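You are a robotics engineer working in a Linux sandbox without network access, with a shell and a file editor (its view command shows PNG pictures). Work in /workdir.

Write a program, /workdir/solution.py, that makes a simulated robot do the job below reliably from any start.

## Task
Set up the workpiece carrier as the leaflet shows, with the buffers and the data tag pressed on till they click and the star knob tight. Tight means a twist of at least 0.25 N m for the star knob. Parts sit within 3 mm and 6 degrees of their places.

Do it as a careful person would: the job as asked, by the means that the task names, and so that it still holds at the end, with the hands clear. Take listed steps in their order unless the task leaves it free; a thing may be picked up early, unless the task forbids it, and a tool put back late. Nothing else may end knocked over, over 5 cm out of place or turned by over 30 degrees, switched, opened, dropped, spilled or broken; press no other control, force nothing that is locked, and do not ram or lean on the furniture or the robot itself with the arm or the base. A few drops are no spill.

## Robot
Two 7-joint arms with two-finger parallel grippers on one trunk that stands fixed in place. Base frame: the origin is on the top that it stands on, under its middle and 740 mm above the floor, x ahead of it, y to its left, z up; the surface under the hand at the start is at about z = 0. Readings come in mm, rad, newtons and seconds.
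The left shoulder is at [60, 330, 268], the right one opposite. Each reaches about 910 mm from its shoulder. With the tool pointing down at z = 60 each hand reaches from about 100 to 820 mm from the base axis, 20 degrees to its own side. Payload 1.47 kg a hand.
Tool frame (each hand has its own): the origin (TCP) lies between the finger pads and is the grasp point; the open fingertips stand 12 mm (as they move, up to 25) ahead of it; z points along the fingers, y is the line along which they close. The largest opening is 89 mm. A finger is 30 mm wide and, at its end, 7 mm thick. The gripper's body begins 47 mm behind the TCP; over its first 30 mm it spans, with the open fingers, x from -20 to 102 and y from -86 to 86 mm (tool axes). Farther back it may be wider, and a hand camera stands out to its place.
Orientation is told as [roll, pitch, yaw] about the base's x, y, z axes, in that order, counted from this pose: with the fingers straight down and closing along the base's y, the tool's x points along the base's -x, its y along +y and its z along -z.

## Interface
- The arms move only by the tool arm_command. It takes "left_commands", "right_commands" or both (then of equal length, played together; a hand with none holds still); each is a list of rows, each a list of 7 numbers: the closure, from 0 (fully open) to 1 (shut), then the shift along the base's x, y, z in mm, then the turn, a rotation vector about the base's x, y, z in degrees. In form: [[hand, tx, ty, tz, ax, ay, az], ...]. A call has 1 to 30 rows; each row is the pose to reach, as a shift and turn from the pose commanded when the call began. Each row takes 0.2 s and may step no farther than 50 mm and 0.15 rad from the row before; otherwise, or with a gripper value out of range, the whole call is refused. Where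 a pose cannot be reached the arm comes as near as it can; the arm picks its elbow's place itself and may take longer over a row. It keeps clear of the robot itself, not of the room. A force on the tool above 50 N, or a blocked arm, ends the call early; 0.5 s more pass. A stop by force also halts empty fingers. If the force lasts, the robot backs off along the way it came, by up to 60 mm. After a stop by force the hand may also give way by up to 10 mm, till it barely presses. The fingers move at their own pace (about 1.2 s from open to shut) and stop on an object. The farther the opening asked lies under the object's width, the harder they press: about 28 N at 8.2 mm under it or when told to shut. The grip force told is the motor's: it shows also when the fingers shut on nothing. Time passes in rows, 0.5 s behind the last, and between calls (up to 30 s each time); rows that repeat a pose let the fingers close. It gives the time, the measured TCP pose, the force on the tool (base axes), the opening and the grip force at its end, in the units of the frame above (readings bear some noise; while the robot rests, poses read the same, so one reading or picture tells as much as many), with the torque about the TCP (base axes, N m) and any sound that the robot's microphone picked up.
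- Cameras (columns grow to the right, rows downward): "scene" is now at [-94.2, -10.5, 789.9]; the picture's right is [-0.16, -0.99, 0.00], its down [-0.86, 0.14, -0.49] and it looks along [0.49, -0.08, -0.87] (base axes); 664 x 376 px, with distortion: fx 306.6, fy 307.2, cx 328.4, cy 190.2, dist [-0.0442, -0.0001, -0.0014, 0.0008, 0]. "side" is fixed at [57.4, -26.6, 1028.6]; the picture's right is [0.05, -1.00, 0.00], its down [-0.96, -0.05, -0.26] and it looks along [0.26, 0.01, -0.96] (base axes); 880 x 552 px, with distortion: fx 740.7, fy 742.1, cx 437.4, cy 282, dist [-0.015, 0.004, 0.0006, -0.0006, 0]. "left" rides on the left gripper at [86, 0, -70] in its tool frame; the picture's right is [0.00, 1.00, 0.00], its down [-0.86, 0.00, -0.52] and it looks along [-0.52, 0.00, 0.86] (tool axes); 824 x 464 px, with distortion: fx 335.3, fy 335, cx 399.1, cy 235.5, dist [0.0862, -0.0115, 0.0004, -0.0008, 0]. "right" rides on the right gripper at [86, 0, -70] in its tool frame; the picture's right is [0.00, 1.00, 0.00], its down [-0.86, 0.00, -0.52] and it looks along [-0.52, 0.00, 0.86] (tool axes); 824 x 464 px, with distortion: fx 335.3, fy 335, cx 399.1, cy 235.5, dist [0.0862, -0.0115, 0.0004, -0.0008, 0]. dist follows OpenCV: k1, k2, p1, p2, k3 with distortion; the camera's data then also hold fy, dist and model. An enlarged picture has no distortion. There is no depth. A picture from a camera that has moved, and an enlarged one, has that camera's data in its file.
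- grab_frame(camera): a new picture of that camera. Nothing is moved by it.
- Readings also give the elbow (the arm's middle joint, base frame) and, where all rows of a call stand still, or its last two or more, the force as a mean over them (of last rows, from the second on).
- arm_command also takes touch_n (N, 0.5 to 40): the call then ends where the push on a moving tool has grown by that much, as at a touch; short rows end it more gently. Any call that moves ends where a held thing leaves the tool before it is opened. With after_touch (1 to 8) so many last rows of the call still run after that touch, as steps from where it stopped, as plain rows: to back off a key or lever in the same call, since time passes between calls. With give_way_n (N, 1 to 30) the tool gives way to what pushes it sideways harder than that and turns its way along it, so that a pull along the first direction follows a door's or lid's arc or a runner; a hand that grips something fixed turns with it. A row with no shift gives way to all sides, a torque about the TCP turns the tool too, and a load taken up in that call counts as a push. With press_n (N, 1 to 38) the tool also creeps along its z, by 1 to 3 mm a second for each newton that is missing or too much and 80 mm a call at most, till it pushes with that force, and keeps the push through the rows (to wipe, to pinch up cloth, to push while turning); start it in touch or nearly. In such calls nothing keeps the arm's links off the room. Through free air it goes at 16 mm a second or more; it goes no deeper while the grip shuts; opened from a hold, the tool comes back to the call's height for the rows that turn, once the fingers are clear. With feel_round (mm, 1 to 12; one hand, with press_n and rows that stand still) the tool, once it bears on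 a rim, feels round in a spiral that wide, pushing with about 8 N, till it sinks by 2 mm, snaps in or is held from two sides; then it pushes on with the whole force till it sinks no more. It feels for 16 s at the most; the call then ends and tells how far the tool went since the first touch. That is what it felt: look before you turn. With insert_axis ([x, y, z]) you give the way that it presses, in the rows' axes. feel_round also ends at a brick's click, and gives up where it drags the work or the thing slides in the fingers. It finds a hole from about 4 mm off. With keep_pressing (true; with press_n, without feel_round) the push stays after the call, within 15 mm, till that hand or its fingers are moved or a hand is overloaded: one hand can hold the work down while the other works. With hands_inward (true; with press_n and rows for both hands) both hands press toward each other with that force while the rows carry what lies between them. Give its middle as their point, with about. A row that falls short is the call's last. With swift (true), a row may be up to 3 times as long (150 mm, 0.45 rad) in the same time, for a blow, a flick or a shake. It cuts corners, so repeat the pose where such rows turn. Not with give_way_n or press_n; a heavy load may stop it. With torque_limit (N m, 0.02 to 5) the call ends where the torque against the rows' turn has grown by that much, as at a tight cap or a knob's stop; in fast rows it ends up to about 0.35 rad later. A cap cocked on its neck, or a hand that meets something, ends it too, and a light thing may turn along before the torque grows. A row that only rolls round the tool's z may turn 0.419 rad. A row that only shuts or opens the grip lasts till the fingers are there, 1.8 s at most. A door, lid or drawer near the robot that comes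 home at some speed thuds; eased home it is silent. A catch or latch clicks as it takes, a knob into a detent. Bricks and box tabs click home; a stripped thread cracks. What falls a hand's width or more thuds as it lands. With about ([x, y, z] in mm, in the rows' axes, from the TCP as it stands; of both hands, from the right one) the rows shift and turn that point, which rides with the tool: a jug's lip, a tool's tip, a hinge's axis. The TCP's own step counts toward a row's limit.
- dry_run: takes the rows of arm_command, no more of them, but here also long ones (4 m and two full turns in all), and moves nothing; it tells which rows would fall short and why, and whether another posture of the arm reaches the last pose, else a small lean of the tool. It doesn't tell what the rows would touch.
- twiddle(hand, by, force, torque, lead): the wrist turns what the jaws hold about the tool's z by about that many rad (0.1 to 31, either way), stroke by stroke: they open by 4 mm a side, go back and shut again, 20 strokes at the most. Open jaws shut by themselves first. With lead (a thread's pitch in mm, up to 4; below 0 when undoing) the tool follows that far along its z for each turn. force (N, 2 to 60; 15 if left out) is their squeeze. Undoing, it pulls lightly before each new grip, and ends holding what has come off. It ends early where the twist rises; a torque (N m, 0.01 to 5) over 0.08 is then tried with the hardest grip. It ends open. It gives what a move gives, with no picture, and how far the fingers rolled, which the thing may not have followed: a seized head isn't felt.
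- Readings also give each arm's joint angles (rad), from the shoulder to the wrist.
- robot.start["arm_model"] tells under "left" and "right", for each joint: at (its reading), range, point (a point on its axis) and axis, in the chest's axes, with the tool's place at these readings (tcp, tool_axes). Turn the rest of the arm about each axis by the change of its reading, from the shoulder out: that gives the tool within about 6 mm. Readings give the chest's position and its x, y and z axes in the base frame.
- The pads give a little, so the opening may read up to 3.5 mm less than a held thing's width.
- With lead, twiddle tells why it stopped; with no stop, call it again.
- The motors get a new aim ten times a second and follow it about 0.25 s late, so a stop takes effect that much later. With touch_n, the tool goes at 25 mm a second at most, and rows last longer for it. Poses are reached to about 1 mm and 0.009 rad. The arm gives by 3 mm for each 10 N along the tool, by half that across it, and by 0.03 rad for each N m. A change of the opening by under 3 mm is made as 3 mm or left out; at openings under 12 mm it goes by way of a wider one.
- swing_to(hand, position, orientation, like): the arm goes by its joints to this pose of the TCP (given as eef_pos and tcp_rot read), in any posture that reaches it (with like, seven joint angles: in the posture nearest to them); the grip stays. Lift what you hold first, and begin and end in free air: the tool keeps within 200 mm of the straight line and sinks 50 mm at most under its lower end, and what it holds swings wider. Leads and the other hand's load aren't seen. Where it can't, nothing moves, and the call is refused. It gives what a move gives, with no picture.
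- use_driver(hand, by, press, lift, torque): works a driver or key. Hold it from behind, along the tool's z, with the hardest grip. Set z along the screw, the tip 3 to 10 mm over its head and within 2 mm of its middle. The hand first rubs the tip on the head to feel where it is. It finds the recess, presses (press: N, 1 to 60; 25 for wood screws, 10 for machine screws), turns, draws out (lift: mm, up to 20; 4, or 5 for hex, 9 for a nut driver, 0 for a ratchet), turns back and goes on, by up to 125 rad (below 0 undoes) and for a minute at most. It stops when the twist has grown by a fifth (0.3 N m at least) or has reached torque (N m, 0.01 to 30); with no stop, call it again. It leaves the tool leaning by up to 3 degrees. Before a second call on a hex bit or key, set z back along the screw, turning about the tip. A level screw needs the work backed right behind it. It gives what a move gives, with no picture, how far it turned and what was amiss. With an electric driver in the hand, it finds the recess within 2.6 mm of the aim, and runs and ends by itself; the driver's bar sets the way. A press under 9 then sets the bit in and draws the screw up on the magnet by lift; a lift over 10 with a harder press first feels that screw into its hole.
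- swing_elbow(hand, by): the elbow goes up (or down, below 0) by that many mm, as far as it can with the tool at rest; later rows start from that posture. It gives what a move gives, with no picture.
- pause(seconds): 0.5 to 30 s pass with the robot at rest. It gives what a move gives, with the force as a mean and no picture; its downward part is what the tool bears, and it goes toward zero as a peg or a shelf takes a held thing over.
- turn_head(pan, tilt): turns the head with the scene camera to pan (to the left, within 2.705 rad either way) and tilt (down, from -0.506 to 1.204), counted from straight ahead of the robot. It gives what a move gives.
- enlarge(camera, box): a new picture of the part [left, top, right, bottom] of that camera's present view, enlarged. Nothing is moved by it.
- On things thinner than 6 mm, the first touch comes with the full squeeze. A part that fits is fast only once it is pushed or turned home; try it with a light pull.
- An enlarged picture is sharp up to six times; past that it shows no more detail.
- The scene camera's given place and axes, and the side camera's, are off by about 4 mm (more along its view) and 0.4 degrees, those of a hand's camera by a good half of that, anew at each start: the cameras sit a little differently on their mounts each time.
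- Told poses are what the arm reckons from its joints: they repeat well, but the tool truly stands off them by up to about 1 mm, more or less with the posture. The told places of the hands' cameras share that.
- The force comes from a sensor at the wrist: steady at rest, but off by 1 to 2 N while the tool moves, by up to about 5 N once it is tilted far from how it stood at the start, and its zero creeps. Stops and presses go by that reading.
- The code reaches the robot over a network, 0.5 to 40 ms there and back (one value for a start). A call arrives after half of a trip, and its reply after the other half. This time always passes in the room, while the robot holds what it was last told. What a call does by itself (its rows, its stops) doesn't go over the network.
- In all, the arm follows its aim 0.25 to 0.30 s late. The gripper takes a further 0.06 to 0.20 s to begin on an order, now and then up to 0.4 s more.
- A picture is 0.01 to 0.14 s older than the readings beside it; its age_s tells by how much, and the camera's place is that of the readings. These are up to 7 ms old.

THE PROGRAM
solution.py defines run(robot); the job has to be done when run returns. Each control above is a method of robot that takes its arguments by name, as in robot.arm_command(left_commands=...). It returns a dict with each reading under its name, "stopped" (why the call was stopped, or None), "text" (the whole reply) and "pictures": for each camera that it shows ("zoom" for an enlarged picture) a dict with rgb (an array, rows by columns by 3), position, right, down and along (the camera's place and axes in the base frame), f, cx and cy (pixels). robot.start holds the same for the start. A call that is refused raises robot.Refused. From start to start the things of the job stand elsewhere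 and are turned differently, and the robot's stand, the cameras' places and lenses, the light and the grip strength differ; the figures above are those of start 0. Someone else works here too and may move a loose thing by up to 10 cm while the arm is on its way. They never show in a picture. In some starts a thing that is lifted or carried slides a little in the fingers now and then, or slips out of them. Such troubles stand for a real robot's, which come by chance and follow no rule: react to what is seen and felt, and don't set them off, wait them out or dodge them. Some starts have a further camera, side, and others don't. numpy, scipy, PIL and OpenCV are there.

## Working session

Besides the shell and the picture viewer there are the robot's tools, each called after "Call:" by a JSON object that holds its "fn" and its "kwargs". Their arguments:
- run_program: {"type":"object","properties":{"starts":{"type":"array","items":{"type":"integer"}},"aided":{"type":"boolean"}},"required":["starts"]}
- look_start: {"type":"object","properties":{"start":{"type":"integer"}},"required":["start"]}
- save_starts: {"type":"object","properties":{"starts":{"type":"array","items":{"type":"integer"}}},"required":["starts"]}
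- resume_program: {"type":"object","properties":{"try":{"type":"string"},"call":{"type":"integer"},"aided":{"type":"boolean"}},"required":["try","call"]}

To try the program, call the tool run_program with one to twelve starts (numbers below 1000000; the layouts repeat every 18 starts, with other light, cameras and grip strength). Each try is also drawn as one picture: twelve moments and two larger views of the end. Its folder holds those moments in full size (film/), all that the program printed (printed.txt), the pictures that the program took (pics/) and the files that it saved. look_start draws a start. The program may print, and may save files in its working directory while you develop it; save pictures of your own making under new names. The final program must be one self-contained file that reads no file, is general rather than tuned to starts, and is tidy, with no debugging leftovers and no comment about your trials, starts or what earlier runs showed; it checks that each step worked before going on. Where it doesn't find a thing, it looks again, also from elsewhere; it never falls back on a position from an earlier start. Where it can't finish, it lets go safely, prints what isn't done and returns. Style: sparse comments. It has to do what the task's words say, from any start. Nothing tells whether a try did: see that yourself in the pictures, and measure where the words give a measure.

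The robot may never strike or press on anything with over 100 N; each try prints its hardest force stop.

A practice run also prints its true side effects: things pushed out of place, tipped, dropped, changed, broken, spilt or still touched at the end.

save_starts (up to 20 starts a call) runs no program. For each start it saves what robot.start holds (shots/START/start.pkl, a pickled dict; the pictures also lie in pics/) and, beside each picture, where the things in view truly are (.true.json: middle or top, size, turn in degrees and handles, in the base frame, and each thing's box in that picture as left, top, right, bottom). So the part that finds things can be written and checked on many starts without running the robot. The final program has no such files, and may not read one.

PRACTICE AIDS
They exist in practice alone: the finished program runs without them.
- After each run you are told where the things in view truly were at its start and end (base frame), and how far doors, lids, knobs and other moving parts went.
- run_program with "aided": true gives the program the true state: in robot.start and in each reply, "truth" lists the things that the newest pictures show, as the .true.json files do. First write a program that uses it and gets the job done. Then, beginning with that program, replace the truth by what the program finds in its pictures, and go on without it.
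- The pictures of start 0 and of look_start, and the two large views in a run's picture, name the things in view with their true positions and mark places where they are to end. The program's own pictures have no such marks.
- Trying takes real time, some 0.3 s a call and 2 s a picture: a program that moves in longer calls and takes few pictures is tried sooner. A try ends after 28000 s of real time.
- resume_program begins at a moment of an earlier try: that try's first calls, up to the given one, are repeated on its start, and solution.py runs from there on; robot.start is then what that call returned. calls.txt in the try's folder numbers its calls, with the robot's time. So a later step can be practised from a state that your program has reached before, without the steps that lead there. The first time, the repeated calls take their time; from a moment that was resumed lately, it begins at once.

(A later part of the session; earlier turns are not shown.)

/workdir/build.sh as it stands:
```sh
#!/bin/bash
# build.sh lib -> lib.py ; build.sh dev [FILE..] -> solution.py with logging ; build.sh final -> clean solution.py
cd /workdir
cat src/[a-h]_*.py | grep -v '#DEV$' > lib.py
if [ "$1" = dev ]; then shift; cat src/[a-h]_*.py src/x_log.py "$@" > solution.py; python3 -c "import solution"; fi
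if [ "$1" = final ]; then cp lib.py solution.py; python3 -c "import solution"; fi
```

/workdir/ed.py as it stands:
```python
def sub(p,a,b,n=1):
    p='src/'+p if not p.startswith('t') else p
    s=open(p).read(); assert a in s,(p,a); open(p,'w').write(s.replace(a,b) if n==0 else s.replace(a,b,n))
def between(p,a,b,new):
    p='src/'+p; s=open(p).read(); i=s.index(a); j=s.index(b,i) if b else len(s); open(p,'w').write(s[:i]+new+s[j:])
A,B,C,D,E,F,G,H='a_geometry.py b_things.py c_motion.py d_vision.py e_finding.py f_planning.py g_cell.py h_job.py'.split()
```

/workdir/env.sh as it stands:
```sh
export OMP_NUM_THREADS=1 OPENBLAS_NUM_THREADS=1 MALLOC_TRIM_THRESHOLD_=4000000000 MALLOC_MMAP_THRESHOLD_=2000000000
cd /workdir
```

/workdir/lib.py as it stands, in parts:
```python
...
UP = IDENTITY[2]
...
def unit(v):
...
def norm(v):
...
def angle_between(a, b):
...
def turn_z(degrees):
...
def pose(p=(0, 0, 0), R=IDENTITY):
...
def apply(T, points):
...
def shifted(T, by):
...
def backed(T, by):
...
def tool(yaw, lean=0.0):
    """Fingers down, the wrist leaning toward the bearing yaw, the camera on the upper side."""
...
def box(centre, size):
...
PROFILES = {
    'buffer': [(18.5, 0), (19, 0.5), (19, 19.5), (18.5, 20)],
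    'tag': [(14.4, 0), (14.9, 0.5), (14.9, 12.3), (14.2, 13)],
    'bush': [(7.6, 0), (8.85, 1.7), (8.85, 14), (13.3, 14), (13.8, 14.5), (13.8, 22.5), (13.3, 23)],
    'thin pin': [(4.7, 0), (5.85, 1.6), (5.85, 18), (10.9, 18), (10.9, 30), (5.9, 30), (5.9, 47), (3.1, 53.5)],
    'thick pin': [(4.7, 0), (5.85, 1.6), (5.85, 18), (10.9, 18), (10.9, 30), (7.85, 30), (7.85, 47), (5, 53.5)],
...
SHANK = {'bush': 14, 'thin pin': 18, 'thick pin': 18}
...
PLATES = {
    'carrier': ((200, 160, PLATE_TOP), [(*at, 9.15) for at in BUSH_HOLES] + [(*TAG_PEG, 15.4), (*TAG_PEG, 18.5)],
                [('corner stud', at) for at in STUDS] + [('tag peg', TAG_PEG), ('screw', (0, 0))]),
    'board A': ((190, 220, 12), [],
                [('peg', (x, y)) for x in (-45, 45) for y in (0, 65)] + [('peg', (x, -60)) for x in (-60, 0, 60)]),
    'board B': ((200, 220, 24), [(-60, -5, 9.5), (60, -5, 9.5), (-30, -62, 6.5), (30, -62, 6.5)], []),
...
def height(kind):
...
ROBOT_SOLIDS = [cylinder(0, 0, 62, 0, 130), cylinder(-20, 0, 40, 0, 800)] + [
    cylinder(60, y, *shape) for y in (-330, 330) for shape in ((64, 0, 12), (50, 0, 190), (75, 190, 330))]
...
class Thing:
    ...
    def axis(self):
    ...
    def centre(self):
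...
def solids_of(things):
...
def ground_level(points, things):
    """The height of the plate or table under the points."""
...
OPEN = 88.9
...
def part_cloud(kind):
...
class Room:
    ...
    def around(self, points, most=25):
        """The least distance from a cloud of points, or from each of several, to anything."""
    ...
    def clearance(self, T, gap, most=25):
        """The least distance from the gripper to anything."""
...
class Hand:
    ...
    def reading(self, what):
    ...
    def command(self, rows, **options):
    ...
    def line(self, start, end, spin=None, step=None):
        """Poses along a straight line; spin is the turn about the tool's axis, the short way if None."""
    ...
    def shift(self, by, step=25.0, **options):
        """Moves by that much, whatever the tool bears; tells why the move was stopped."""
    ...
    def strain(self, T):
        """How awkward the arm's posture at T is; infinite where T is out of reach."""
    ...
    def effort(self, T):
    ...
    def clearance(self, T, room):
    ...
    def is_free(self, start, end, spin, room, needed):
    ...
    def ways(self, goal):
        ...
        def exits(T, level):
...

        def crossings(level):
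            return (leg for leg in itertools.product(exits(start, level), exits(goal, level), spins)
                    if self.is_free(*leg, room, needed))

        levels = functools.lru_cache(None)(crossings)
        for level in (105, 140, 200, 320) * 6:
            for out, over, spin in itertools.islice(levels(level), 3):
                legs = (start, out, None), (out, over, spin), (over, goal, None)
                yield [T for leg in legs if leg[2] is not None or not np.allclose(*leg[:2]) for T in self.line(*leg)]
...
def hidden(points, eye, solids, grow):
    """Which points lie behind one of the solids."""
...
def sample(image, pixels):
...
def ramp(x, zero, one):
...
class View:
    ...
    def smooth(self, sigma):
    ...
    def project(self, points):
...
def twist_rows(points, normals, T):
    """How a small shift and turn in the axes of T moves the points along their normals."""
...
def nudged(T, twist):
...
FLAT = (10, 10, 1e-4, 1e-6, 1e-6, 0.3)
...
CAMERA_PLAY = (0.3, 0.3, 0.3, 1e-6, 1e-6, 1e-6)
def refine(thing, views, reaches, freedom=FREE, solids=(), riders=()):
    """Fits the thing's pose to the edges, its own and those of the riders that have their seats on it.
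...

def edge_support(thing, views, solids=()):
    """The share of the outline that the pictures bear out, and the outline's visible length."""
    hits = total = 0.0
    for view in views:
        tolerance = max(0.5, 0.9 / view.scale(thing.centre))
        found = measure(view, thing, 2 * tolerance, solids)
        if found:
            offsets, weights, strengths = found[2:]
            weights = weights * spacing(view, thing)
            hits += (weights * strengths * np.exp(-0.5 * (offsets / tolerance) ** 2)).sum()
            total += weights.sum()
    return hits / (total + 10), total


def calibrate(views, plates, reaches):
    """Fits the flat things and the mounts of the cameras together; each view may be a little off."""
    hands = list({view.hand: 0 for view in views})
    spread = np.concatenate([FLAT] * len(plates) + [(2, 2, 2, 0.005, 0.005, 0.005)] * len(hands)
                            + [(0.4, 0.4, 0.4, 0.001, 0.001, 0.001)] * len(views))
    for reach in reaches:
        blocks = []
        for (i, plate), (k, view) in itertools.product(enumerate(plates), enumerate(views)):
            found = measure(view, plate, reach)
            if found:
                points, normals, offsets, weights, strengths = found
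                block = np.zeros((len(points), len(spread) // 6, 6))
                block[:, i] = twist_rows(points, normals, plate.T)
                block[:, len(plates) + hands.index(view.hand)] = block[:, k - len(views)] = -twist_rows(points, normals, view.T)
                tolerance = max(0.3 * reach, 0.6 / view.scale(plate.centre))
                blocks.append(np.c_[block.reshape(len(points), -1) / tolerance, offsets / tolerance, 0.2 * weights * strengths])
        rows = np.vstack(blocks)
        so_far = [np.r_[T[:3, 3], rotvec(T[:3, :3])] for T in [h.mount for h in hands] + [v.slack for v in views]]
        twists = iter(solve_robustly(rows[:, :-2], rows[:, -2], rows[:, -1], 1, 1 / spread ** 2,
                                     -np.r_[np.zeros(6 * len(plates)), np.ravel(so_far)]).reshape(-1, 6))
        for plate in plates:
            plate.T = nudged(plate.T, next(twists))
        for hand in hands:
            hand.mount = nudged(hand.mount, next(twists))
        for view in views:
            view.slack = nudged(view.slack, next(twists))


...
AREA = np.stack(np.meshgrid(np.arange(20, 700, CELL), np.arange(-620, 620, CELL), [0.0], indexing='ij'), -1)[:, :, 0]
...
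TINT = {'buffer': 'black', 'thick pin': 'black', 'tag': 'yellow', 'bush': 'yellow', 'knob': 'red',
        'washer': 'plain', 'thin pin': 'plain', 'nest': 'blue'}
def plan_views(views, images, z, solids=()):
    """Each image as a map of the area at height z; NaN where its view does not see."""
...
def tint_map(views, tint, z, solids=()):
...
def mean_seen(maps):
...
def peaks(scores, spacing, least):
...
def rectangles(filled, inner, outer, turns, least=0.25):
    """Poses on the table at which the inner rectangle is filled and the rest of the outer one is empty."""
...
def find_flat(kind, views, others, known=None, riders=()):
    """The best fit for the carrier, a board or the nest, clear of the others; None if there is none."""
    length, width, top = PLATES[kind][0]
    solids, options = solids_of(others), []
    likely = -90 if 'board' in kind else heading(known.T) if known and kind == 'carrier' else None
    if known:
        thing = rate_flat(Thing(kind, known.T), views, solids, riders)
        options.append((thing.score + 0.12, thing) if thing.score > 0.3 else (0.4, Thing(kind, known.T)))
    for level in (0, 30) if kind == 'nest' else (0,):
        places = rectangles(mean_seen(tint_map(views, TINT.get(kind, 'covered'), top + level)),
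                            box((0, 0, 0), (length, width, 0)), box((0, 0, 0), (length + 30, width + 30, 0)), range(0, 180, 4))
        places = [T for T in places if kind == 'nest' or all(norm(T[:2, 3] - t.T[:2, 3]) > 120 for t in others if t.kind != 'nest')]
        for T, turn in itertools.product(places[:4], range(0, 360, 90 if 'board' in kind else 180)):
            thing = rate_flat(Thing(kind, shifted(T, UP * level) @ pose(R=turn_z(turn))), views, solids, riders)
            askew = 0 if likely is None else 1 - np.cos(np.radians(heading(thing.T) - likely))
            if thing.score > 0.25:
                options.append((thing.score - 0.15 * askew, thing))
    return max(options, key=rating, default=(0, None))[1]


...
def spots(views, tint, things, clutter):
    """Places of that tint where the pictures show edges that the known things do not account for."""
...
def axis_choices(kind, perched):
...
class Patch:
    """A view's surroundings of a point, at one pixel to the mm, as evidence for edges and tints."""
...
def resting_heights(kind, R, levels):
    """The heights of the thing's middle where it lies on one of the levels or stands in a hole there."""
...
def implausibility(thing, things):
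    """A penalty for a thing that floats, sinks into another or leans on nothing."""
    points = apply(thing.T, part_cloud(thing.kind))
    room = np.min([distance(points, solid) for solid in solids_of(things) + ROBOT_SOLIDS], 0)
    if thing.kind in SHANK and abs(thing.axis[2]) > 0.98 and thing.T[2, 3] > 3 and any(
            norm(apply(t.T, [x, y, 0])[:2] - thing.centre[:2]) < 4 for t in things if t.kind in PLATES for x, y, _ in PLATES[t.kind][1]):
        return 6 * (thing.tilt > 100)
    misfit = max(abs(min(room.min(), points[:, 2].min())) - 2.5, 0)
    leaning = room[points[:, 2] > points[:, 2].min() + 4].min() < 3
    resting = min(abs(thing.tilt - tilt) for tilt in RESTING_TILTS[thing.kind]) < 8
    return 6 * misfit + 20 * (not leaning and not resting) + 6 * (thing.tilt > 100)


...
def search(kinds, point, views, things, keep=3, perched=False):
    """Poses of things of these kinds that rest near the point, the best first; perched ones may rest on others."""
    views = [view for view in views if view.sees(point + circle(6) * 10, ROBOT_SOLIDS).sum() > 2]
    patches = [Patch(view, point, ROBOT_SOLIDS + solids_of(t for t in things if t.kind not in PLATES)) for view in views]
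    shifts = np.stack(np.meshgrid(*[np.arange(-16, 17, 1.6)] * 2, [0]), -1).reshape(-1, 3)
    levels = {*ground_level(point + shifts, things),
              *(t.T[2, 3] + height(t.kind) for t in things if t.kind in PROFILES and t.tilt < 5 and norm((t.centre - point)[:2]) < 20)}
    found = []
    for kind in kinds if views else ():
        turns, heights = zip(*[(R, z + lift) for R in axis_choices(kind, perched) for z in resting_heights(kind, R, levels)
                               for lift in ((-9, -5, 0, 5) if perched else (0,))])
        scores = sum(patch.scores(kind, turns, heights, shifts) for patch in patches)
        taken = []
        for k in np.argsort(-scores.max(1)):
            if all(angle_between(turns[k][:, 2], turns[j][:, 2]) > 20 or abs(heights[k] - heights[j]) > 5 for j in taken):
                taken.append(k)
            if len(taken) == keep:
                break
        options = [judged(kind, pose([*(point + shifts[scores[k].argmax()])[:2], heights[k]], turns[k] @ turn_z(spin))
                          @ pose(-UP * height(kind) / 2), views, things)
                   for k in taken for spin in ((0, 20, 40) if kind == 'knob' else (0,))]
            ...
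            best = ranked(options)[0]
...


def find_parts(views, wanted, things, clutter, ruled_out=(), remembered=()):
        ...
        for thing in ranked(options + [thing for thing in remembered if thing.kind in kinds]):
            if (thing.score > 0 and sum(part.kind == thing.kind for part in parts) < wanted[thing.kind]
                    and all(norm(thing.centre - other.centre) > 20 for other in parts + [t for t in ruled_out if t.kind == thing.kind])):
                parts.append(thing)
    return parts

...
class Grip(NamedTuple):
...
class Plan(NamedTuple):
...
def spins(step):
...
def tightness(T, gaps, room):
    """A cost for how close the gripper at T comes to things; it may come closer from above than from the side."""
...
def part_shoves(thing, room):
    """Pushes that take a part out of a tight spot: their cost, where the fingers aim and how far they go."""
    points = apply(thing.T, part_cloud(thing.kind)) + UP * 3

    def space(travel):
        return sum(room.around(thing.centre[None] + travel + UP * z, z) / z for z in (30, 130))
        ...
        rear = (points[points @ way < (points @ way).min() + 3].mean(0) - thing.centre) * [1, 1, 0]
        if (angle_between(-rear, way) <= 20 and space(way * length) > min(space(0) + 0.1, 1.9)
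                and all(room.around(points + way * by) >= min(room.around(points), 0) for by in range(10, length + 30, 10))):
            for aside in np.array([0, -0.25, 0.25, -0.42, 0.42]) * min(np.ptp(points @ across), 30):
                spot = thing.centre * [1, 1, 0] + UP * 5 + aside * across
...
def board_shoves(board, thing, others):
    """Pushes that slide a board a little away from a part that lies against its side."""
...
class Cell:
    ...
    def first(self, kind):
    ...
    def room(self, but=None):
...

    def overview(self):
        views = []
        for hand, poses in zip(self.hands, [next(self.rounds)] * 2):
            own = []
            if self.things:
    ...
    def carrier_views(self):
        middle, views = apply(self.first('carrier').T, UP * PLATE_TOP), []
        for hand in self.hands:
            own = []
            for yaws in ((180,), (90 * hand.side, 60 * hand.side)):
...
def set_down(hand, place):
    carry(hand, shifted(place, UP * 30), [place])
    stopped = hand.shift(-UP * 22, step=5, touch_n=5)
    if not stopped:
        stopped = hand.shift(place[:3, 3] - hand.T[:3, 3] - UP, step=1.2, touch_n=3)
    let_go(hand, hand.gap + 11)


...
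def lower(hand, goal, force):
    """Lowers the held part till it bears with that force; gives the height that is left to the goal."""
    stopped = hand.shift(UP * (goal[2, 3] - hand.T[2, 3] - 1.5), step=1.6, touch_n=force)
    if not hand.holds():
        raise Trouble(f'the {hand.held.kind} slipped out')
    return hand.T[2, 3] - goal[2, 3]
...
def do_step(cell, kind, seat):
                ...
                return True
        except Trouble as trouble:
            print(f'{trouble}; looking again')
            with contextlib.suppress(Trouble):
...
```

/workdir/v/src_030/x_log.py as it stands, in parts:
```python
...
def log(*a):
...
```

```bash
cd /workdir && for f in src/[a-h]_*.py; do grep -v '#DEV$' $f | awk -v f=$f 'length>120 {print substr(f,5,1) "|" $0}'; done; python3 - <<'E'
import ast,re,collections
s=open('lib.py').read(); t=ast.parse(s)
words=collections.Counter(re.findall(r'[A-Za-z_]\w*',s))
for n in ast.walk(t):
    names=[]
    if isinstance(n,(ast.FunctionDef,ast.ClassDef)): names=[n.name]
    if isinstance(n,ast.Import): names=[a.asname or a.name for a in n.names]
    if isinstance(n,ast.Attribute) and isinstance(n.ctx,ast.Store): names=[n.attr]
    if isinstance(n,ast.Name) and isinstance(n.ctx,ast.Store): names=[n.id]
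    for x in names:
        if words[x]<2: print('unused',x)
for f in ast.walk(t):
    if isinstance(f,ast.FunctionDef):
        st={n.id for n in ast.walk(f) if isinstance(n,ast.Name) and isinstance(n.ctx,ast.Store)}|{a.arg for a in f.args.args}
        ld={n.id for n in ast.walk(f) if isinstance(n,ast.Name) and isinstance(n.ctx,ast.Load)}
        u=st-ld-{'_','self'}
        if u: print(f.name,u)
print(re.findall(r'.*\n\n\n\n.*',s))
E
```

```text
c|                inside = (q > self.range[:, 0] + 0.03) & (q < self.range[:, 1] + [-0.03, -0.03, -0.03, 0.06, -0.03, -0.03, 0])
c|        return self.command([[1 - self.opening / OPEN, *map(float, by * (k + 1) / count), 0, 0, 0] for k in range(count)], **options)
c|        return crowded + np.maximum([abs(q[6]) - 2.6, abs(q[6]) - 2.9, q[3] - 2.8, 0.9 - q[3], 0.45 - q[5]], 0) @ [6, 25, 7, 3, 10]
c|        if norm(goal[:2, 3] - start[:2, 3]) < 70 and self.is_free(start, goal, spins[0], room, lambda T: min(12, ends[0][1], ends[1][1])):
d|    return {'red': reddish * ramp(g - b, 0.6, 0.4), 'yellow': np.maximum(yellow, 0.55 * glare), 'blue': blue, 'plain': np.maximum(plain, glare),
d|    return np.array([strength * ramp(np.cos(2 * (direction - k * np.pi / count)), 0.5, 0.85) for k in range(count)], np.float32)
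d|            seen[seen] = ~hidden(points[seen], self.eye, self.fingers, 0.7) & ~hidden(points[seen], self.eye, solids, -0.5)
d|    place = offsets[2:-2] + pitch * np.clip(0.5 * (before - after) / np.minimum(before - 2 * at + after, -1e-6), -0.5, 0.5)
d|    best = np.argmax((strength + 0.3 * np.minimum(at, 1) * (strength > 0)) * np.exp(-0.5 * (place / (0.8 * half * pitch)) ** 2), 1)
d|                block[:, len(plates) + hands.index(view.hand)] = block[:, k - len(views)] = -twist_rows(points, normals, view.T)
d|                blocks.append(np.c_[block.reshape(len(points), -1) / tolerance, offsets / tolerance, 0.2 * weights * strengths])
e|        scores.append(cv2.filter2D(filled.astype(np.float32), -1, kernel.astype(np.float32), borderType=cv2.BORDER_CONSTANT))
e|    return [pose(AREA[cell], turn_z(turns[scores[:, cell[0], cell[1]].argmax()])) for cell in peaks(scores.max(0), 60, least)]
e|    share, length = np.transpose([edge_support(refine(Thing(thing.kind, thing.T), [view], (4, 2.5, 1.5), FLAT, solids), [view], solids)
e|                            box((0, 0, 0), (length, width, 0)), box((0, 0, 0), (length + 30, width + 30, 0)), range(0, 180, 4))
e|        places = [T for T in places if kind == 'nest' or all(norm(T[:2, 3] - t.T[:2, 3]) > 120 for t in others if t.kind != 'nest')]
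e|    covered = ndimage.binary_opening(ndimage.binary_closing(~bare & np.isfinite(maps).any(0), iterations=2), iterations=7)
e|    covers = ROBOT_SOLIDS + solids_of(t for t in things if t.kind not in PLATES) + [(T, half + 15, False) for T, half, _ in clutter]
e|            for pixel in view.project(apply(thing.T, np.vstack([points, points * [1, 1, 0]]))).round().astype(int).tolist():
e|    scores = mean_seen(plan_views(views, images, level, ROBOT_SOLIDS + solids_of(t for t in things if t.kind == 'leaflet')))
e|        self.edges = np.array([layer - np.maximum(1.1 * cv2.GaussianBlur(layer, (0, 0), 5), 0.3) for layer in edges]) * self.seen
e|    light = np.log(sample(view.smooth(0.8), view.project(spine[:, None] + offsets[:, None] * unit(across))).mean(2) + 20)
e|        share, length = edge_support(refine(Thing(thing.kind, thing.T), [view], (1.5,), CAMERA_PLAY, solids), [view], solids)
e|            norm(apply(t.T, [x, y, 0])[:2] - thing.centre[:2]) < 4 for t in things if t.kind in PLATES for x, y, _ in PLATES[t.kind][1]):
e|    patches = [Patch(view, point, ROBOT_SOLIDS + solids_of(t for t in things if t.kind not in PLATES)) for view in views]
e|              *(t.T[2, 3] + height(t.kind) for t in things if t.kind in PROFILES and t.tilt < 5 and norm((t.centre - point)[:2]) < 20)}
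e|        turns, heights = zip(*[(R, z + lift) for R in axis_choices(kind, perched) for z in resting_heights(kind, R, levels)
e|            if all(angle_between(turns[k][:, 2], turns[j][:, 2]) > 20 or abs(heights[k] - heights[j]) > 5 for j in taken):
e|        places = spots(views, tint, things + parts, clutter)[:14 if tint == 'plain' else sum(wanted[k] for k in kinds) + 4]
e|                    and all(norm(thing.centre - other.centre) > 20 for other in parts + [t for t in ruled_out if t.kind == thing.kind])):
f|TOPPLES = {'buffer': (30, 78, 102), 'tag': (35, 82, 98), 'washer': (50, 0, 0), 'nest': (12, 0, 0), 'bush': (10, 55, 108),
f|                result.append(Grip(T, lean, width, 5 / min(contact, 10) + 0.05 * abs(offset) + 0.5 * (abs(offset) > 10) + 0.02 * abs(depth - 6)))
f|        return all(raised.clearance(backed(pose(place + UP * 38, tool(yaw, lean)), by), 50, 7) > 6 for by in (90, 45, 0))
f|                used = sum(norm(place - T[:3, 3]) < 80 and turn_z(yaw)[:, 0] @ T[:3, 0] > 0.7 for T in hand.cell.stations[:-1])
f|            options.append((6 * stages + 10 * idle + drop / 2 + askew / 12 + ((lean - 10) / 35) ** 2, shifted(T, UP * drop)))
f|                and all(room.around(points + way * by) >= min(room.around(points), 0) for by in range(10, length + 30, 10))):
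f|            yield abs(offset) / 20 - length / 5, board.T[:3, 3] - way * half[side] + along * offset + UP * 5, way * length
f|        for cost, spot, travel in part_shoves(thing, room) if pushed is thing else board_shoves(pushed, thing, cell.solids(but=pushed)):
f|                yield from ((hand, pushed, T, travel) for hand in sorted(cell.hands, key=lambda hand: hand.effort(T)) if hand.strain(T) < 3)
g|        return [thing for thing in self.things if thing is not but and all(thing is not hand.held for hand in self.hands)]
g|                known, flats = self.first(kind), [t for t in self.things if t.kind in PLATES and t.kind != kind and t.seat is None]
h|    options = [(hand.effort(T) + tightness(T, [opening], room) + 8 * abs(T[2, 0]), hand, T) for hand in cell.hands for T in poses]
h|    return min(loose, key=lambda thing: (norm((thing.centre - home[:3, 3])[:2]) > 25, thing.score < 25, thing.tilt // 10, -thing.score))
lower {'stopped'}
[]
```

```bash
cd /workdir && . ./env.sh && cp -r src v/src_032 && python3 - <<'E'
from ed import *
sub(C,'''                inside = (q > self.range[:, 0] + 0.03) & (q < self.range[:, 1] + [-0.03, -0.03, -0.03, 0.06, -0.03, -0.03, 0])
                return q if inside[:6].all() else None
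''','''                low, high = self.range[:6, 0] + 0.03, self.range[:6, 1] + [-0.03, -0.03, -0.03, 0.06, -0.03, -0.03]
                return q if ((q[:6] > low) & (q[:6] < high)).all() else None
''')
sub(C,'''        return self.command([[1 - self.opening / OPEN, *map(float, by * (k + 1) / count), 0, 0, 0] for k in range(count)], **options)
''','''        rows = [[1 - self.opening / OPEN, *map(float, by * (k + 1) / count), 0, 0, 0] for k in range(count)]
        return self.command(rows, **options)
''')
sub(C,'''        return crowded + np.maximum([abs(q[6]) - 2.6, abs(q[6]) - 2.9, q[3] - 2.8, 0.9 - q[3], 0.45 - q[5]], 0) @ [6, 25, 7, 3, 10]
''','''        excess = np.maximum([abs(q[6]) - 2.6, abs(q[6]) - 2.9, q[3] - 2.8, 0.9 - q[3], 0.45 - q[5]], 0)
        return crowded + excess @ [6, 25, 7, 3, 10]
''')
sub(C,'''        if norm(goal[:2, 3] - start[:2, 3]) < 70 and self.is_free(start, goal, spins[0], room, lambda T: min(12, ends[0][1], ends[1][1])):
            yield self.line(start, goal, spins[0])

        def crossings(level):
            return (leg for leg in itertools.product(exits(start, level), exits(goal, level), spins)
                    if self.is_free(*leg, room, needed))

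''','''        def crossings(level):
            return (leg for leg in itertools.product(exits(start, level), exits(goal, level), spins)
                    if self.is_free(*leg, room, needed))

        least = min(12, *[clear for _, clear in ends])
        if norm(goal[:2, 3] - start[:2, 3]) < 70 and self.is_free(start, goal, spins[0], room, lambda T: least):
            yield self.line(start, goal, spins[0])
''')
sub(D,'''    return {'red': reddish * ramp(g - b, 0.6, 0.4), 'yellow': np.maximum(yellow, 0.55 * glare), 'blue': blue, 'plain': np.maximum(plain, glare),
            'black': black, 'covered': 1 - plain + grey, 'white': grey * ramp(light, 0, 0.3)}
''','''    return {'red': reddish * ramp(g - b, 0.6, 0.4), 'yellow': np.maximum(yellow, 0.55 * glare), 'blue': blue,
            'plain': np.maximum(plain, glare), 'black': black, 'white': grey * ramp(light, 0, 0.3),
            'covered': 1 - plain + grey}
''')
sub(D,'''    return np.array([strength * ramp(np.cos(2 * (direction - k * np.pi / count)), 0.5, 0.85) for k in range(count)], np.float32)
''','''    return np.float32([strength * ramp(np.cos(2 * (direction - k * np.pi / count)), 0.5, 0.85) for k in range(count)])
''')
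sub(D,'''            seen[seen] = ~hidden(points[seen], self.eye, self.fingers, 0.7) & ~hidden(points[seen], self.eye, solids, -0.5)
''','''            inside = points[seen]
            seen[seen] = ~hidden(inside, self.eye, self.fingers, 0.7) & ~hidden(inside, self.eye, solids, -0.5)
''')
sub(D,'''    place = offsets[2:-2] + pitch * np.clip(0.5 * (before - after) / np.minimum(before - 2 * at + after, -1e-6), -0.5, 0.5)
    best = np.argmax((strength + 0.3 * np.minimum(at, 1) * (strength > 0)) * np.exp(-0.5 * (place / (0.8 * half * pitch)) ** 2), 1)
''','''    crest = np.clip(0.5 * (before - after) / np.minimum(before - 2 * at + after, -1e-6), -0.5, 0.5)
    place = offsets[2:-2] + pitch * crest
    nearness = np.exp(-0.5 * (place / (0.8 * half * pitch)) ** 2)
    best = np.argmax((strength + 0.3 * np.minimum(at, 1) * (strength > 0)) * nearness, 1)
''')
sub(D,'''                block[:, len(plates) + hands.index(view.hand)] = block[:, k - len(views)] = -twist_rows(points, normals, view.T)
''','''                block[:, k - len(views)] = -twist_rows(points, normals, view.T)
                block[:, len(plates) + hands.index(view.hand)] = block[:, k - len(views)]
''')
sub(D,'''                blocks.append(np.c_[block.reshape(len(points), -1) / tolerance, offsets / tolerance, 0.2 * weights * strengths])
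''','''                blocks.append(np.c_[block.reshape(len(points), -1) / tolerance,
                                    offsets / tolerance, 0.2 * weights * strengths])
''')
sub(D,'nudged(','twisted(',0)
sub(D,'''def edge_support(thing, views, solids=()):''','''def edge_support(thing, views, solids=()):''')
sub(D,'''def calibrate(views, plates, reaches):''','''def own_support(thing, view, reaches, freedom, solids):
    """The edge support of a copy that is fitted to this one view."""
    return edge_support(refine(Thing(thing.kind, thing.T), [view], reaches, freedom, solids), [view], solids)


def calibrate(views, plates, reaches):''')
sub(E,'''        scores.append(cv2.filter2D(filled.astype(np.float32), -1, kernel.astype(np.float32), borderType=cv2.BORDER_CONSTANT))
''','''        scores.append(cv2.filter2D(np.float32(filled), -1, np.float32(kernel), borderType=cv2.BORDER_CONSTANT))
''')
sub(E,'''    return [pose(AREA[cell], turn_z(turns[scores[:, cell[0], cell[1]].argmax()])) for cell in peaks(scores.max(0), 60, least)]
''','''    return [pose(AREA[i, j], turn_z(turns[scores[:, i, j].argmax()])) for i, j in peaks(scores.max(0), 60, least)]
''')
sub(E,'''    share, length = np.transpose([edge_support(refine(Thing(thing.kind, thing.T), [view], (4, 2.5, 1.5), FLAT, solids), [view], solids)
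                                  for view in views])
''','''    share, length = np.transpose([own_support(thing, view, (4, 2.5, 1.5), FLAT, solids) for view in views])
''')
sub(E,'''        places = rectangles(mean_seen(tint_map(views, TINT.get(kind, 'covered'), top + level)),
                            box((0, 0, 0), (length, width, 0)), box((0, 0, 0), (length + 30, width + 30, 0)), range(0, 180, 4))
        places = [T for T in places if kind == 'nest' or all(norm(T[:2, 3] - t.T[:2, 3]) > 120 for t in others if t.kind != 'nest')]
''','''        filled = mean_seen(tint_map(views, TINT.get(kind, 'covered'), top + level))
        places = [T for T in rectangles(filled, inner, outer, range(0, 180, 4))
                  if all(norm(T[:2, 3] - other.T[:2, 3]) > 120 for other in others if 'nest' not in (kind, other.kind))]
''')
sub(E,'''    solids, options = solids_of(others), []
    likely''','''    inner, outer = (box((0, 0, 0), (length + rim, width + rim, 0)) for rim in (0, 30))
    solids, options = solids_of(others), []
    likely''')
sub(E,'''    covered = ndimage.binary_opening(ndimage.binary_closing(~bare & np.isfinite(maps).any(0), iterations=2), iterations=7)
''','''    covered = ndimage.binary_closing(~bare & np.isfinite(maps).any(0), iterations=2)
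    covered = ndimage.binary_opening(covered, iterations=7)
''')
sub(E,'''    covers = ROBOT_SOLIDS + solids_of(t for t in things if t.kind not in PLATES) + [(T, half + 15, False) for T, half, _ in clutter]
''','''    covers = ROBOT_SOLIDS + solids_of(t for t in things if t.kind not in PLATES)
    covers += [(T, half + 15, False) for T, half, _ in clutter]
''')
sub(E,'''            for pixel in view.project(apply(thing.T, np.vstack([points, points * [1, 1, 0]]))).round().astype(int).tolist():
''','''            pixels = view.project(apply(thing.T, np.vstack([points, points * [1, 1, 0]])))
            for pixel in pixels.round().astype(int).tolist():
''')
sub(E,'''    scores = mean_seen(plan_views(views, images, level, ROBOT_SOLIDS + solids_of(t for t in things if t.kind == 'leaflet')))
''','''    tall = ROBOT_SOLIDS + solids_of(t for t in things if t.kind == 'leaflet')
    scores = mean_seen(plan_views(views, images, level, tall))
''')
sub(E,'''        self.edges = np.array([layer - np.maximum(1.1 * cv2.GaussianBlur(layer, (0, 0), 5), 0.3) for layer in edges]) * self.seen
''','''        edges = [layer - np.maximum(1.1 * cv2.GaussianBlur(layer, (0, 0), 5), 0.3) for layer in edges]
        self.edges = np.array(edges) * self.seen
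''')
sub(E,'''    light = np.log(sample(view.smooth(0.8), view.project(spine[:, None] + offsets[:, None] * unit(across))).mean(2) + 20)
''','''    pixels = view.project(spine[:, None] + offsets[:, None] * unit(across))
    light = np.log(sample(view.smooth(0.8), pixels).mean(2) + 20)
''')
sub(E,'''edge_support(refine(Thing(thing.kind, thing.T), [view], (1.5,), CAMERA_PLAY, solids), [view], solids)''','''own_support(thing, view, (1.5,), CAMERA_PLAY, solids)''')
sub(E,'''    if thing.kind in SHANK and abs(thing.axis[2]) > 0.98 and thing.T[2, 3] > 3 and any(
            norm(apply(t.T, [x, y, 0])[:2] - thing.centre[:2]) < 4 for t in things if t.kind in PLATES for x, y, _ in PLATES[t.kind][1]):
''','''    holes = (apply(t.T, [x, y, 0]) for t in things if t.kind in PLATES for x, y, _ in PLATES[t.kind][1])
    if (thing.kind in SHANK and abs(thing.axis[2]) > 0.98 and thing.T[2, 3] > 3
            and any(norm((hole - thing.centre)[:2]) < 4 for hole in holes)):
''')
sub(E,'''    patches = [Patch(view, point, ROBOT_SOLIDS + solids_of(t for t in things if t.kind not in PLATES)) for view in views]
''','''    covers = ROBOT_SOLIDS + solids_of(t for t in things if t.kind not in PLATES)
    patches = [Patch(view, point, covers) for view in views]
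''')
sub(E,'''    levels = {*ground_level(point + shifts, things),
              *(t.T[2, 3] + height(t.kind) for t in things if t.kind in PROFILES and t.tilt < 5 and norm((t.centre - point)[:2]) < 20)}
''','''    under = [t for t in things if t.kind in PROFILES and t.tilt < 5 and norm((t.centre - point)[:2]) < 20]
    levels = {*ground_level(point + shifts, things), *(t.T[2, 3] + height(t.kind) for t in under)}
''')
sub(E,'''        turns, heights = zip(*[(R, z + lift) for R in axis_choices(kind, perched) for z in resting_heights(kind, R, levels)
''','''        turns, heights = zip(*[(R, z + lift) for R in axis_choices(kind, perched)
                               for z in resting_heights(kind, R, levels)
''')
sub(E,'''            if all(angle_between(turns[k][:, 2], turns[j][:, 2]) > 20 or abs(heights[k] - heights[j]) > 5 for j in taken):
''','''            if all(angle_between(turns[k][:, 2], turns[j][:, 2]) > 20 or abs(heights[k] - heights[j]) > 5
                   for j in taken):
''')
sub(E,'''        places = spots(views, tint, things + parts, clutter)[:14 if tint == 'plain' else sum(wanted[k] for k in kinds) + 4]
''','''        most = 14 if tint == 'plain' else sum(wanted[kind] for kind in kinds) + 4
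        places = spots(views, tint, things + parts, clutter)[:most]
''')
sub(E,'''            if (thing.score > 0 and sum(part.kind == thing.kind for part in parts) < wanted[thing.kind]
                    and all(norm(thing.centre - other.centre) > 20 for other in parts + [t for t in ruled_out if t.kind == thing.kind])):
''','''            taken = parts + [other for other in ruled_out if other.kind == thing.kind]
            if (thing.score > 0 and sum(part.kind == thing.kind for part in parts) < wanted[thing.kind]
                    and all(norm(thing.centre - other.centre) > 20 for other in taken)):
''')
sub(F,'''TOPPLES = {'buffer': (30, 78, 102), 'tag': (35, 82, 98), 'washer': (50, 0, 0), 'nest': (12, 0, 0), 'bush': (10, 55, 108),
           'knob': (10, 45, 108), 'thin pin': (-1, 75, 105), 'thick pin': (-1, 75, 105)}''','''TOPPLES = {'buffer': (30, 78, 102), 'tag': (35, 82, 98), 'washer': (50, 0, 0), 'nest': (12, 0, 0),
           'bush': (10, 55, 108), 'knob': (10, 45, 108), 'thin pin': (-1, 75, 105), 'thick pin': (-1, 75, 105)}''')
sub(F,'''                result.append(Grip(T, lean, width, 5 / min(contact, 10) + 0.05 * abs(offset) + 0.5 * (abs(offset) > 10) + 0.02 * abs(depth - 6)))
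''','''                cost = 5 / min(contact, 10) + 0.05 * abs(offset) + 0.5 * (abs(offset) > 10) + 0.02 * abs(depth - 6)
                result.append(Grip(T, lean, width, cost))
''')
sub(F,'''        return all(raised.clearance(backed(pose(place + UP * 38, tool(yaw, lean)), by), 50, 7) > 6 for by in (90, 45, 0))
''','''        T = pose(place + UP * 38, tool(yaw, lean))
        return all(raised.clearance(backed(T, by), 50, 7) > 6 for by in (90, 45, 0))
''')
sub(F,'''                used = sum(norm(place - T[:3, 3]) < 80 and turn_z(yaw)[:, 0] @ T[:3, 0] > 0.7 for T in hand.cell.stations[:-1])
''','''                used = sum(norm(place - T[:3, 3]) < 80 and turn_z(yaw)[:, 0] @ T[:3, 0] > 0.7
                           for T in hand.cell.stations[:-1])
''')
sub(F,'''            options.append((6 * stages + 10 * idle + drop / 2 + askew / 12 + ((lean - 10) / 35) ** 2, shifted(T, UP * drop)))
''','''            cost = 6 * stages + 10 * idle + drop / 2 + askew / 12 + ((lean - 10) / 35) ** 2
            options.append((cost, shifted(T, UP * drop)))
''')
sub(F,'''        if (angle_between(-rear, way) <= 20 and space(way * length) > min(space(0) + 0.1, 1.9)
                and all(room.around(points + way * by) >= min(room.around(points), 0) for by in range(10, length + 30, 10))):
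''','''        if (angle_between(-rear, way) <= 20 and space(way * length) > min(space(0) + 0.1, 1.9)
                and all(room.around(points + way * by) >= least for by in range(10, length + 30, 10))):
''')
sub(F,'''    points = apply(thing.T, part_cloud(thing.kind)) + UP * 3
''','''    points = apply(thing.T, part_cloud(thing.kind)) + UP * 3
    least = min(room.around(points), 0)
''')
sub(F,'''            yield abs(offset) / 20 - length / 5, board.T[:3, 3] - way * half[side] + along * offset + UP * 5, way * length
''','''            spot = board.T[:3, 3] - way * half[side] + along * offset + UP * 5
            yield abs(offset) / 20 - length / 5, spot, way * length
''')
sub(F,'''        for cost, spot, travel in part_shoves(thing, room) if pushed is thing else board_shoves(pushed, thing, cell.solids(but=pushed)):
''','''        pushes = part_shoves(thing, room) if pushed is thing else board_shoves(pushed, thing, cell.solids(but=pushed))
        for cost, spot, travel in pushes:
''')
sub(F,'''                yield from ((hand, pushed, T, travel) for hand in sorted(cell.hands, key=lambda hand: hand.effort(T)) if hand.strain(T) < 3)
''','''                hands = sorted(cell.hands, key=lambda hand: hand.effort(T))
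                yield from ((hand, pushed, T, travel) for hand in hands if hand.strain(T) < 3)
''')
sub(G,'''        return [thing for thing in self.things if thing is not but and all(thing is not hand.held for hand in self.hands)]
''','''        left_out = [but, *(hand.held for hand in self.hands)]
        return [thing for thing in self.things if thing not in left_out]
''')
sub(G,'''                known, flats = self.first(kind), [t for t in self.things if t.kind in PLATES and t.kind != kind and t.seat is None]
''','''                known = self.first(kind)
                flats = [t for t in self.things if t.kind in PLATES and t.kind != kind and t.seat is None]
''')
sub(G,'''        for hand, poses in zip(self.hands, [next(self.rounds)] * 2):
''','''        for hand in self.hands:
''')
sub(G,'''    def overview(self):
        views = []
''','''    def overview(self):
        views, poses = [], next(self.rounds)
''')
sub(H,'''    options = [(hand.effort(T) + tightness(T, [opening], room) + 8 * abs(T[2, 0]), hand, T) for hand in cell.hands for T in poses]
''','''    options = [(hand.effort(T) + tightness(T, [opening], room) + 8 * abs(T[2, 0]), hand, T)
               for hand in cell.hands for T in poses]
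''')
sub(H,'''    return min(loose, key=lambda thing: (norm((thing.centre - home[:3, 3])[:2]) > 25, thing.score < 25, thing.tilt // 10, -thing.score))
''','''    return min(loose, key=lambda thing: (norm((thing.centre - home[:3, 3])[:2]) > 25, thing.score < 25,
                                         thing.tilt // 10, -thing.score))
''')
sub(H,'''    stopped = hand.shift(UP * (goal[2, 3] - hand.T[2, 3] - 1.5), step=1.6, touch_n=force)
    log('  lower', force, hand.T[:3, 3] - goal[:3, 3], bool(stopped)) #DEV
''','''    hand.shift(UP * (goal[2, 3] - hand.T[2, 3] - 1.5), step=1.6, touch_n=force)
    log('  lower', force, hand.T[:3, 3] - goal[:3, 3], bool(hand.cell.reply['stopped'])) #DEV
''')
sub(H,'''    if not stopped:
        stopped = hand.shift(place[:3, 3] - hand.T[:3, 3] - UP, step=1.2, touch_n=3)
    log('set down', place[:3, 3] - hand.T[:3, 3], bool(stopped), hand.reading('wrist_force')) #DEV
''','''    if not stopped:
        hand.shift(place[:3, 3] - hand.T[:3, 3] - UP, step=1.2, touch_n=3)
    log('set down', place[:3, 3] - hand.T[:3, 3], bool(hand.cell.reply['stopped']), hand.reading('wrist_force')) #DEV
''')
sub(H,'''    stopped = hand.shift(-UP * 22, step=5, touch_n=5)
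    if not stopped:
''','''    if not hand.shift(-UP * 22, step=5, touch_n=5):
''')
E
./build.sh lib; awk 'length>120' lib.py; grep -n "nudged(" src/*.py *.py | grep -v "^lib\|^solution" | head; cat src/x_log.py | head -60
```

```text
import time as _time, pickle as _pickle
_LOG = dict(cell=None, n=0, v=0, t0=_time.time())
np.set_printoptions(precision=2, suppress=True, linewidth=200)
def log(*a):
    c = _LOG['cell']
    with open('log.txt', 'a') as f:
        print('%6.1f' % (c.reply['time'] if c else 0), *[x if not isinstance(x, str) else x.replace('\n', ' / ') for x in a], file=f)
def log_start(cell):
    _LOG['cell'] = cell
def _state(cell):
    return dict(things=[(t.kind, t.T, t.score, t.seat) for t in cell.things], clutter=cell.clutter,
                hands=[dict(mount=h.mount, mat=h.mat, opening=h.opening, grip=h.grip, held=h.held and cell.things.index(h.held)) for h in cell.hands],
                reply={k: v for k, v in cell.reply.items() if k != 'pictures'})
def log_step(cell, number):
    s = _state(cell); s['bare'] = cell.bare; s['start'] = {k: v for k, v in cell.robot.start.items() if k != 'pictures'}
    _pickle.dump(s, open('state%02d.pkl' % number, 'wb'))
def log_things(cell):
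    log('   things', '; '.join('%s %d,%d,%d t%d s%.0f' % (t.kind, *t.centre, t.tilt, t.score * (100 if t.kind in PLATES else 1)) for t in cell.things if t.seat is None))
def log_views(tag, views, things, centre=None):
    for view in views:
        im = np.ascontiguousarray(view.rgb[..., ::-1]).copy()
        for t in things:
            pts = apply(t.T, outline(t.kind, apply(inverse(t.T), view.eye), 2.0)[0]); pts = pts[view.sees(pts)]
            for u in view.project(pts): cv2.circle(im, tuple(np.round(u * 16).astype(int).tolist()), 14, (255, 0, 255), -1, cv2.LINE_AA, 4)
        cv2.imwrite('o%03d_%s_%s.jpg' % (view.n, tag, things[0].kind.replace(' ', '')), im)
_call, _picture = Cell.call, Cell.picture
def _logged_call(self, name, **a):
    r = _call(self, name, **a)
    side = 'left' if 'left_commands' in a or a.get('hand') == 'left' else 'right'
    opts = {k: v for k, v in a.items() if k not in ('left_commands', 'right_commands', 'hand', 'like', 'position', 'orientation')}
    extra = [l for l in r['text'].split('\n') if not l.startswith(('time', 'left_', 'right_', 'chest', 'head', 'left joints', 'right joints'))]
    with open('trace.txt', 'a') as f:
        print('%6.1f' % r['time'], name[:7], side[0], len(a.get(side + '_commands', ())), opts, np.array(r[side + '_eef_pos']), 'F', np.array(r[side + '_wrist_force']), 'gap', r[side + '_finger_gap'],
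              'q', np.round(r[side + '_joint angles'], 1), ' / '.join(extra), file=f)
    return r
def _logged_picture(self, hand, box):
    view = _picture(self, hand, box)
    _LOG['v'] += 1; view.n = _LOG['v']
    s = _state(self); s.update(hand=hand.name, T=hand.T, gap=hand.gap, told=view.told, f=view.f, middle=view.middle, png=cv2.imencode('.png', view.rgb)[1])
    _pickle.dump(s, open('v%03d.pkl' % view.n, 'wb'))
    return view
Cell.call, Cell.picture = _logged_call, _logged_picture
```

```bash
cd /workdir && . ./env.sh && python3 - <<'E'
from ed import *
sub(H,'        except Trouble as trouble:\n','        except (Trouble, ValueError) as trouble:\n')
E
./build.sh dev && rm -rf v/src_033 && cp -r src v/src_033; df -h /workdir | tail -1; du -sh runs
```

```text
/dev/vda        252G  9.8G   72G  13% /
8.3G	runs
```

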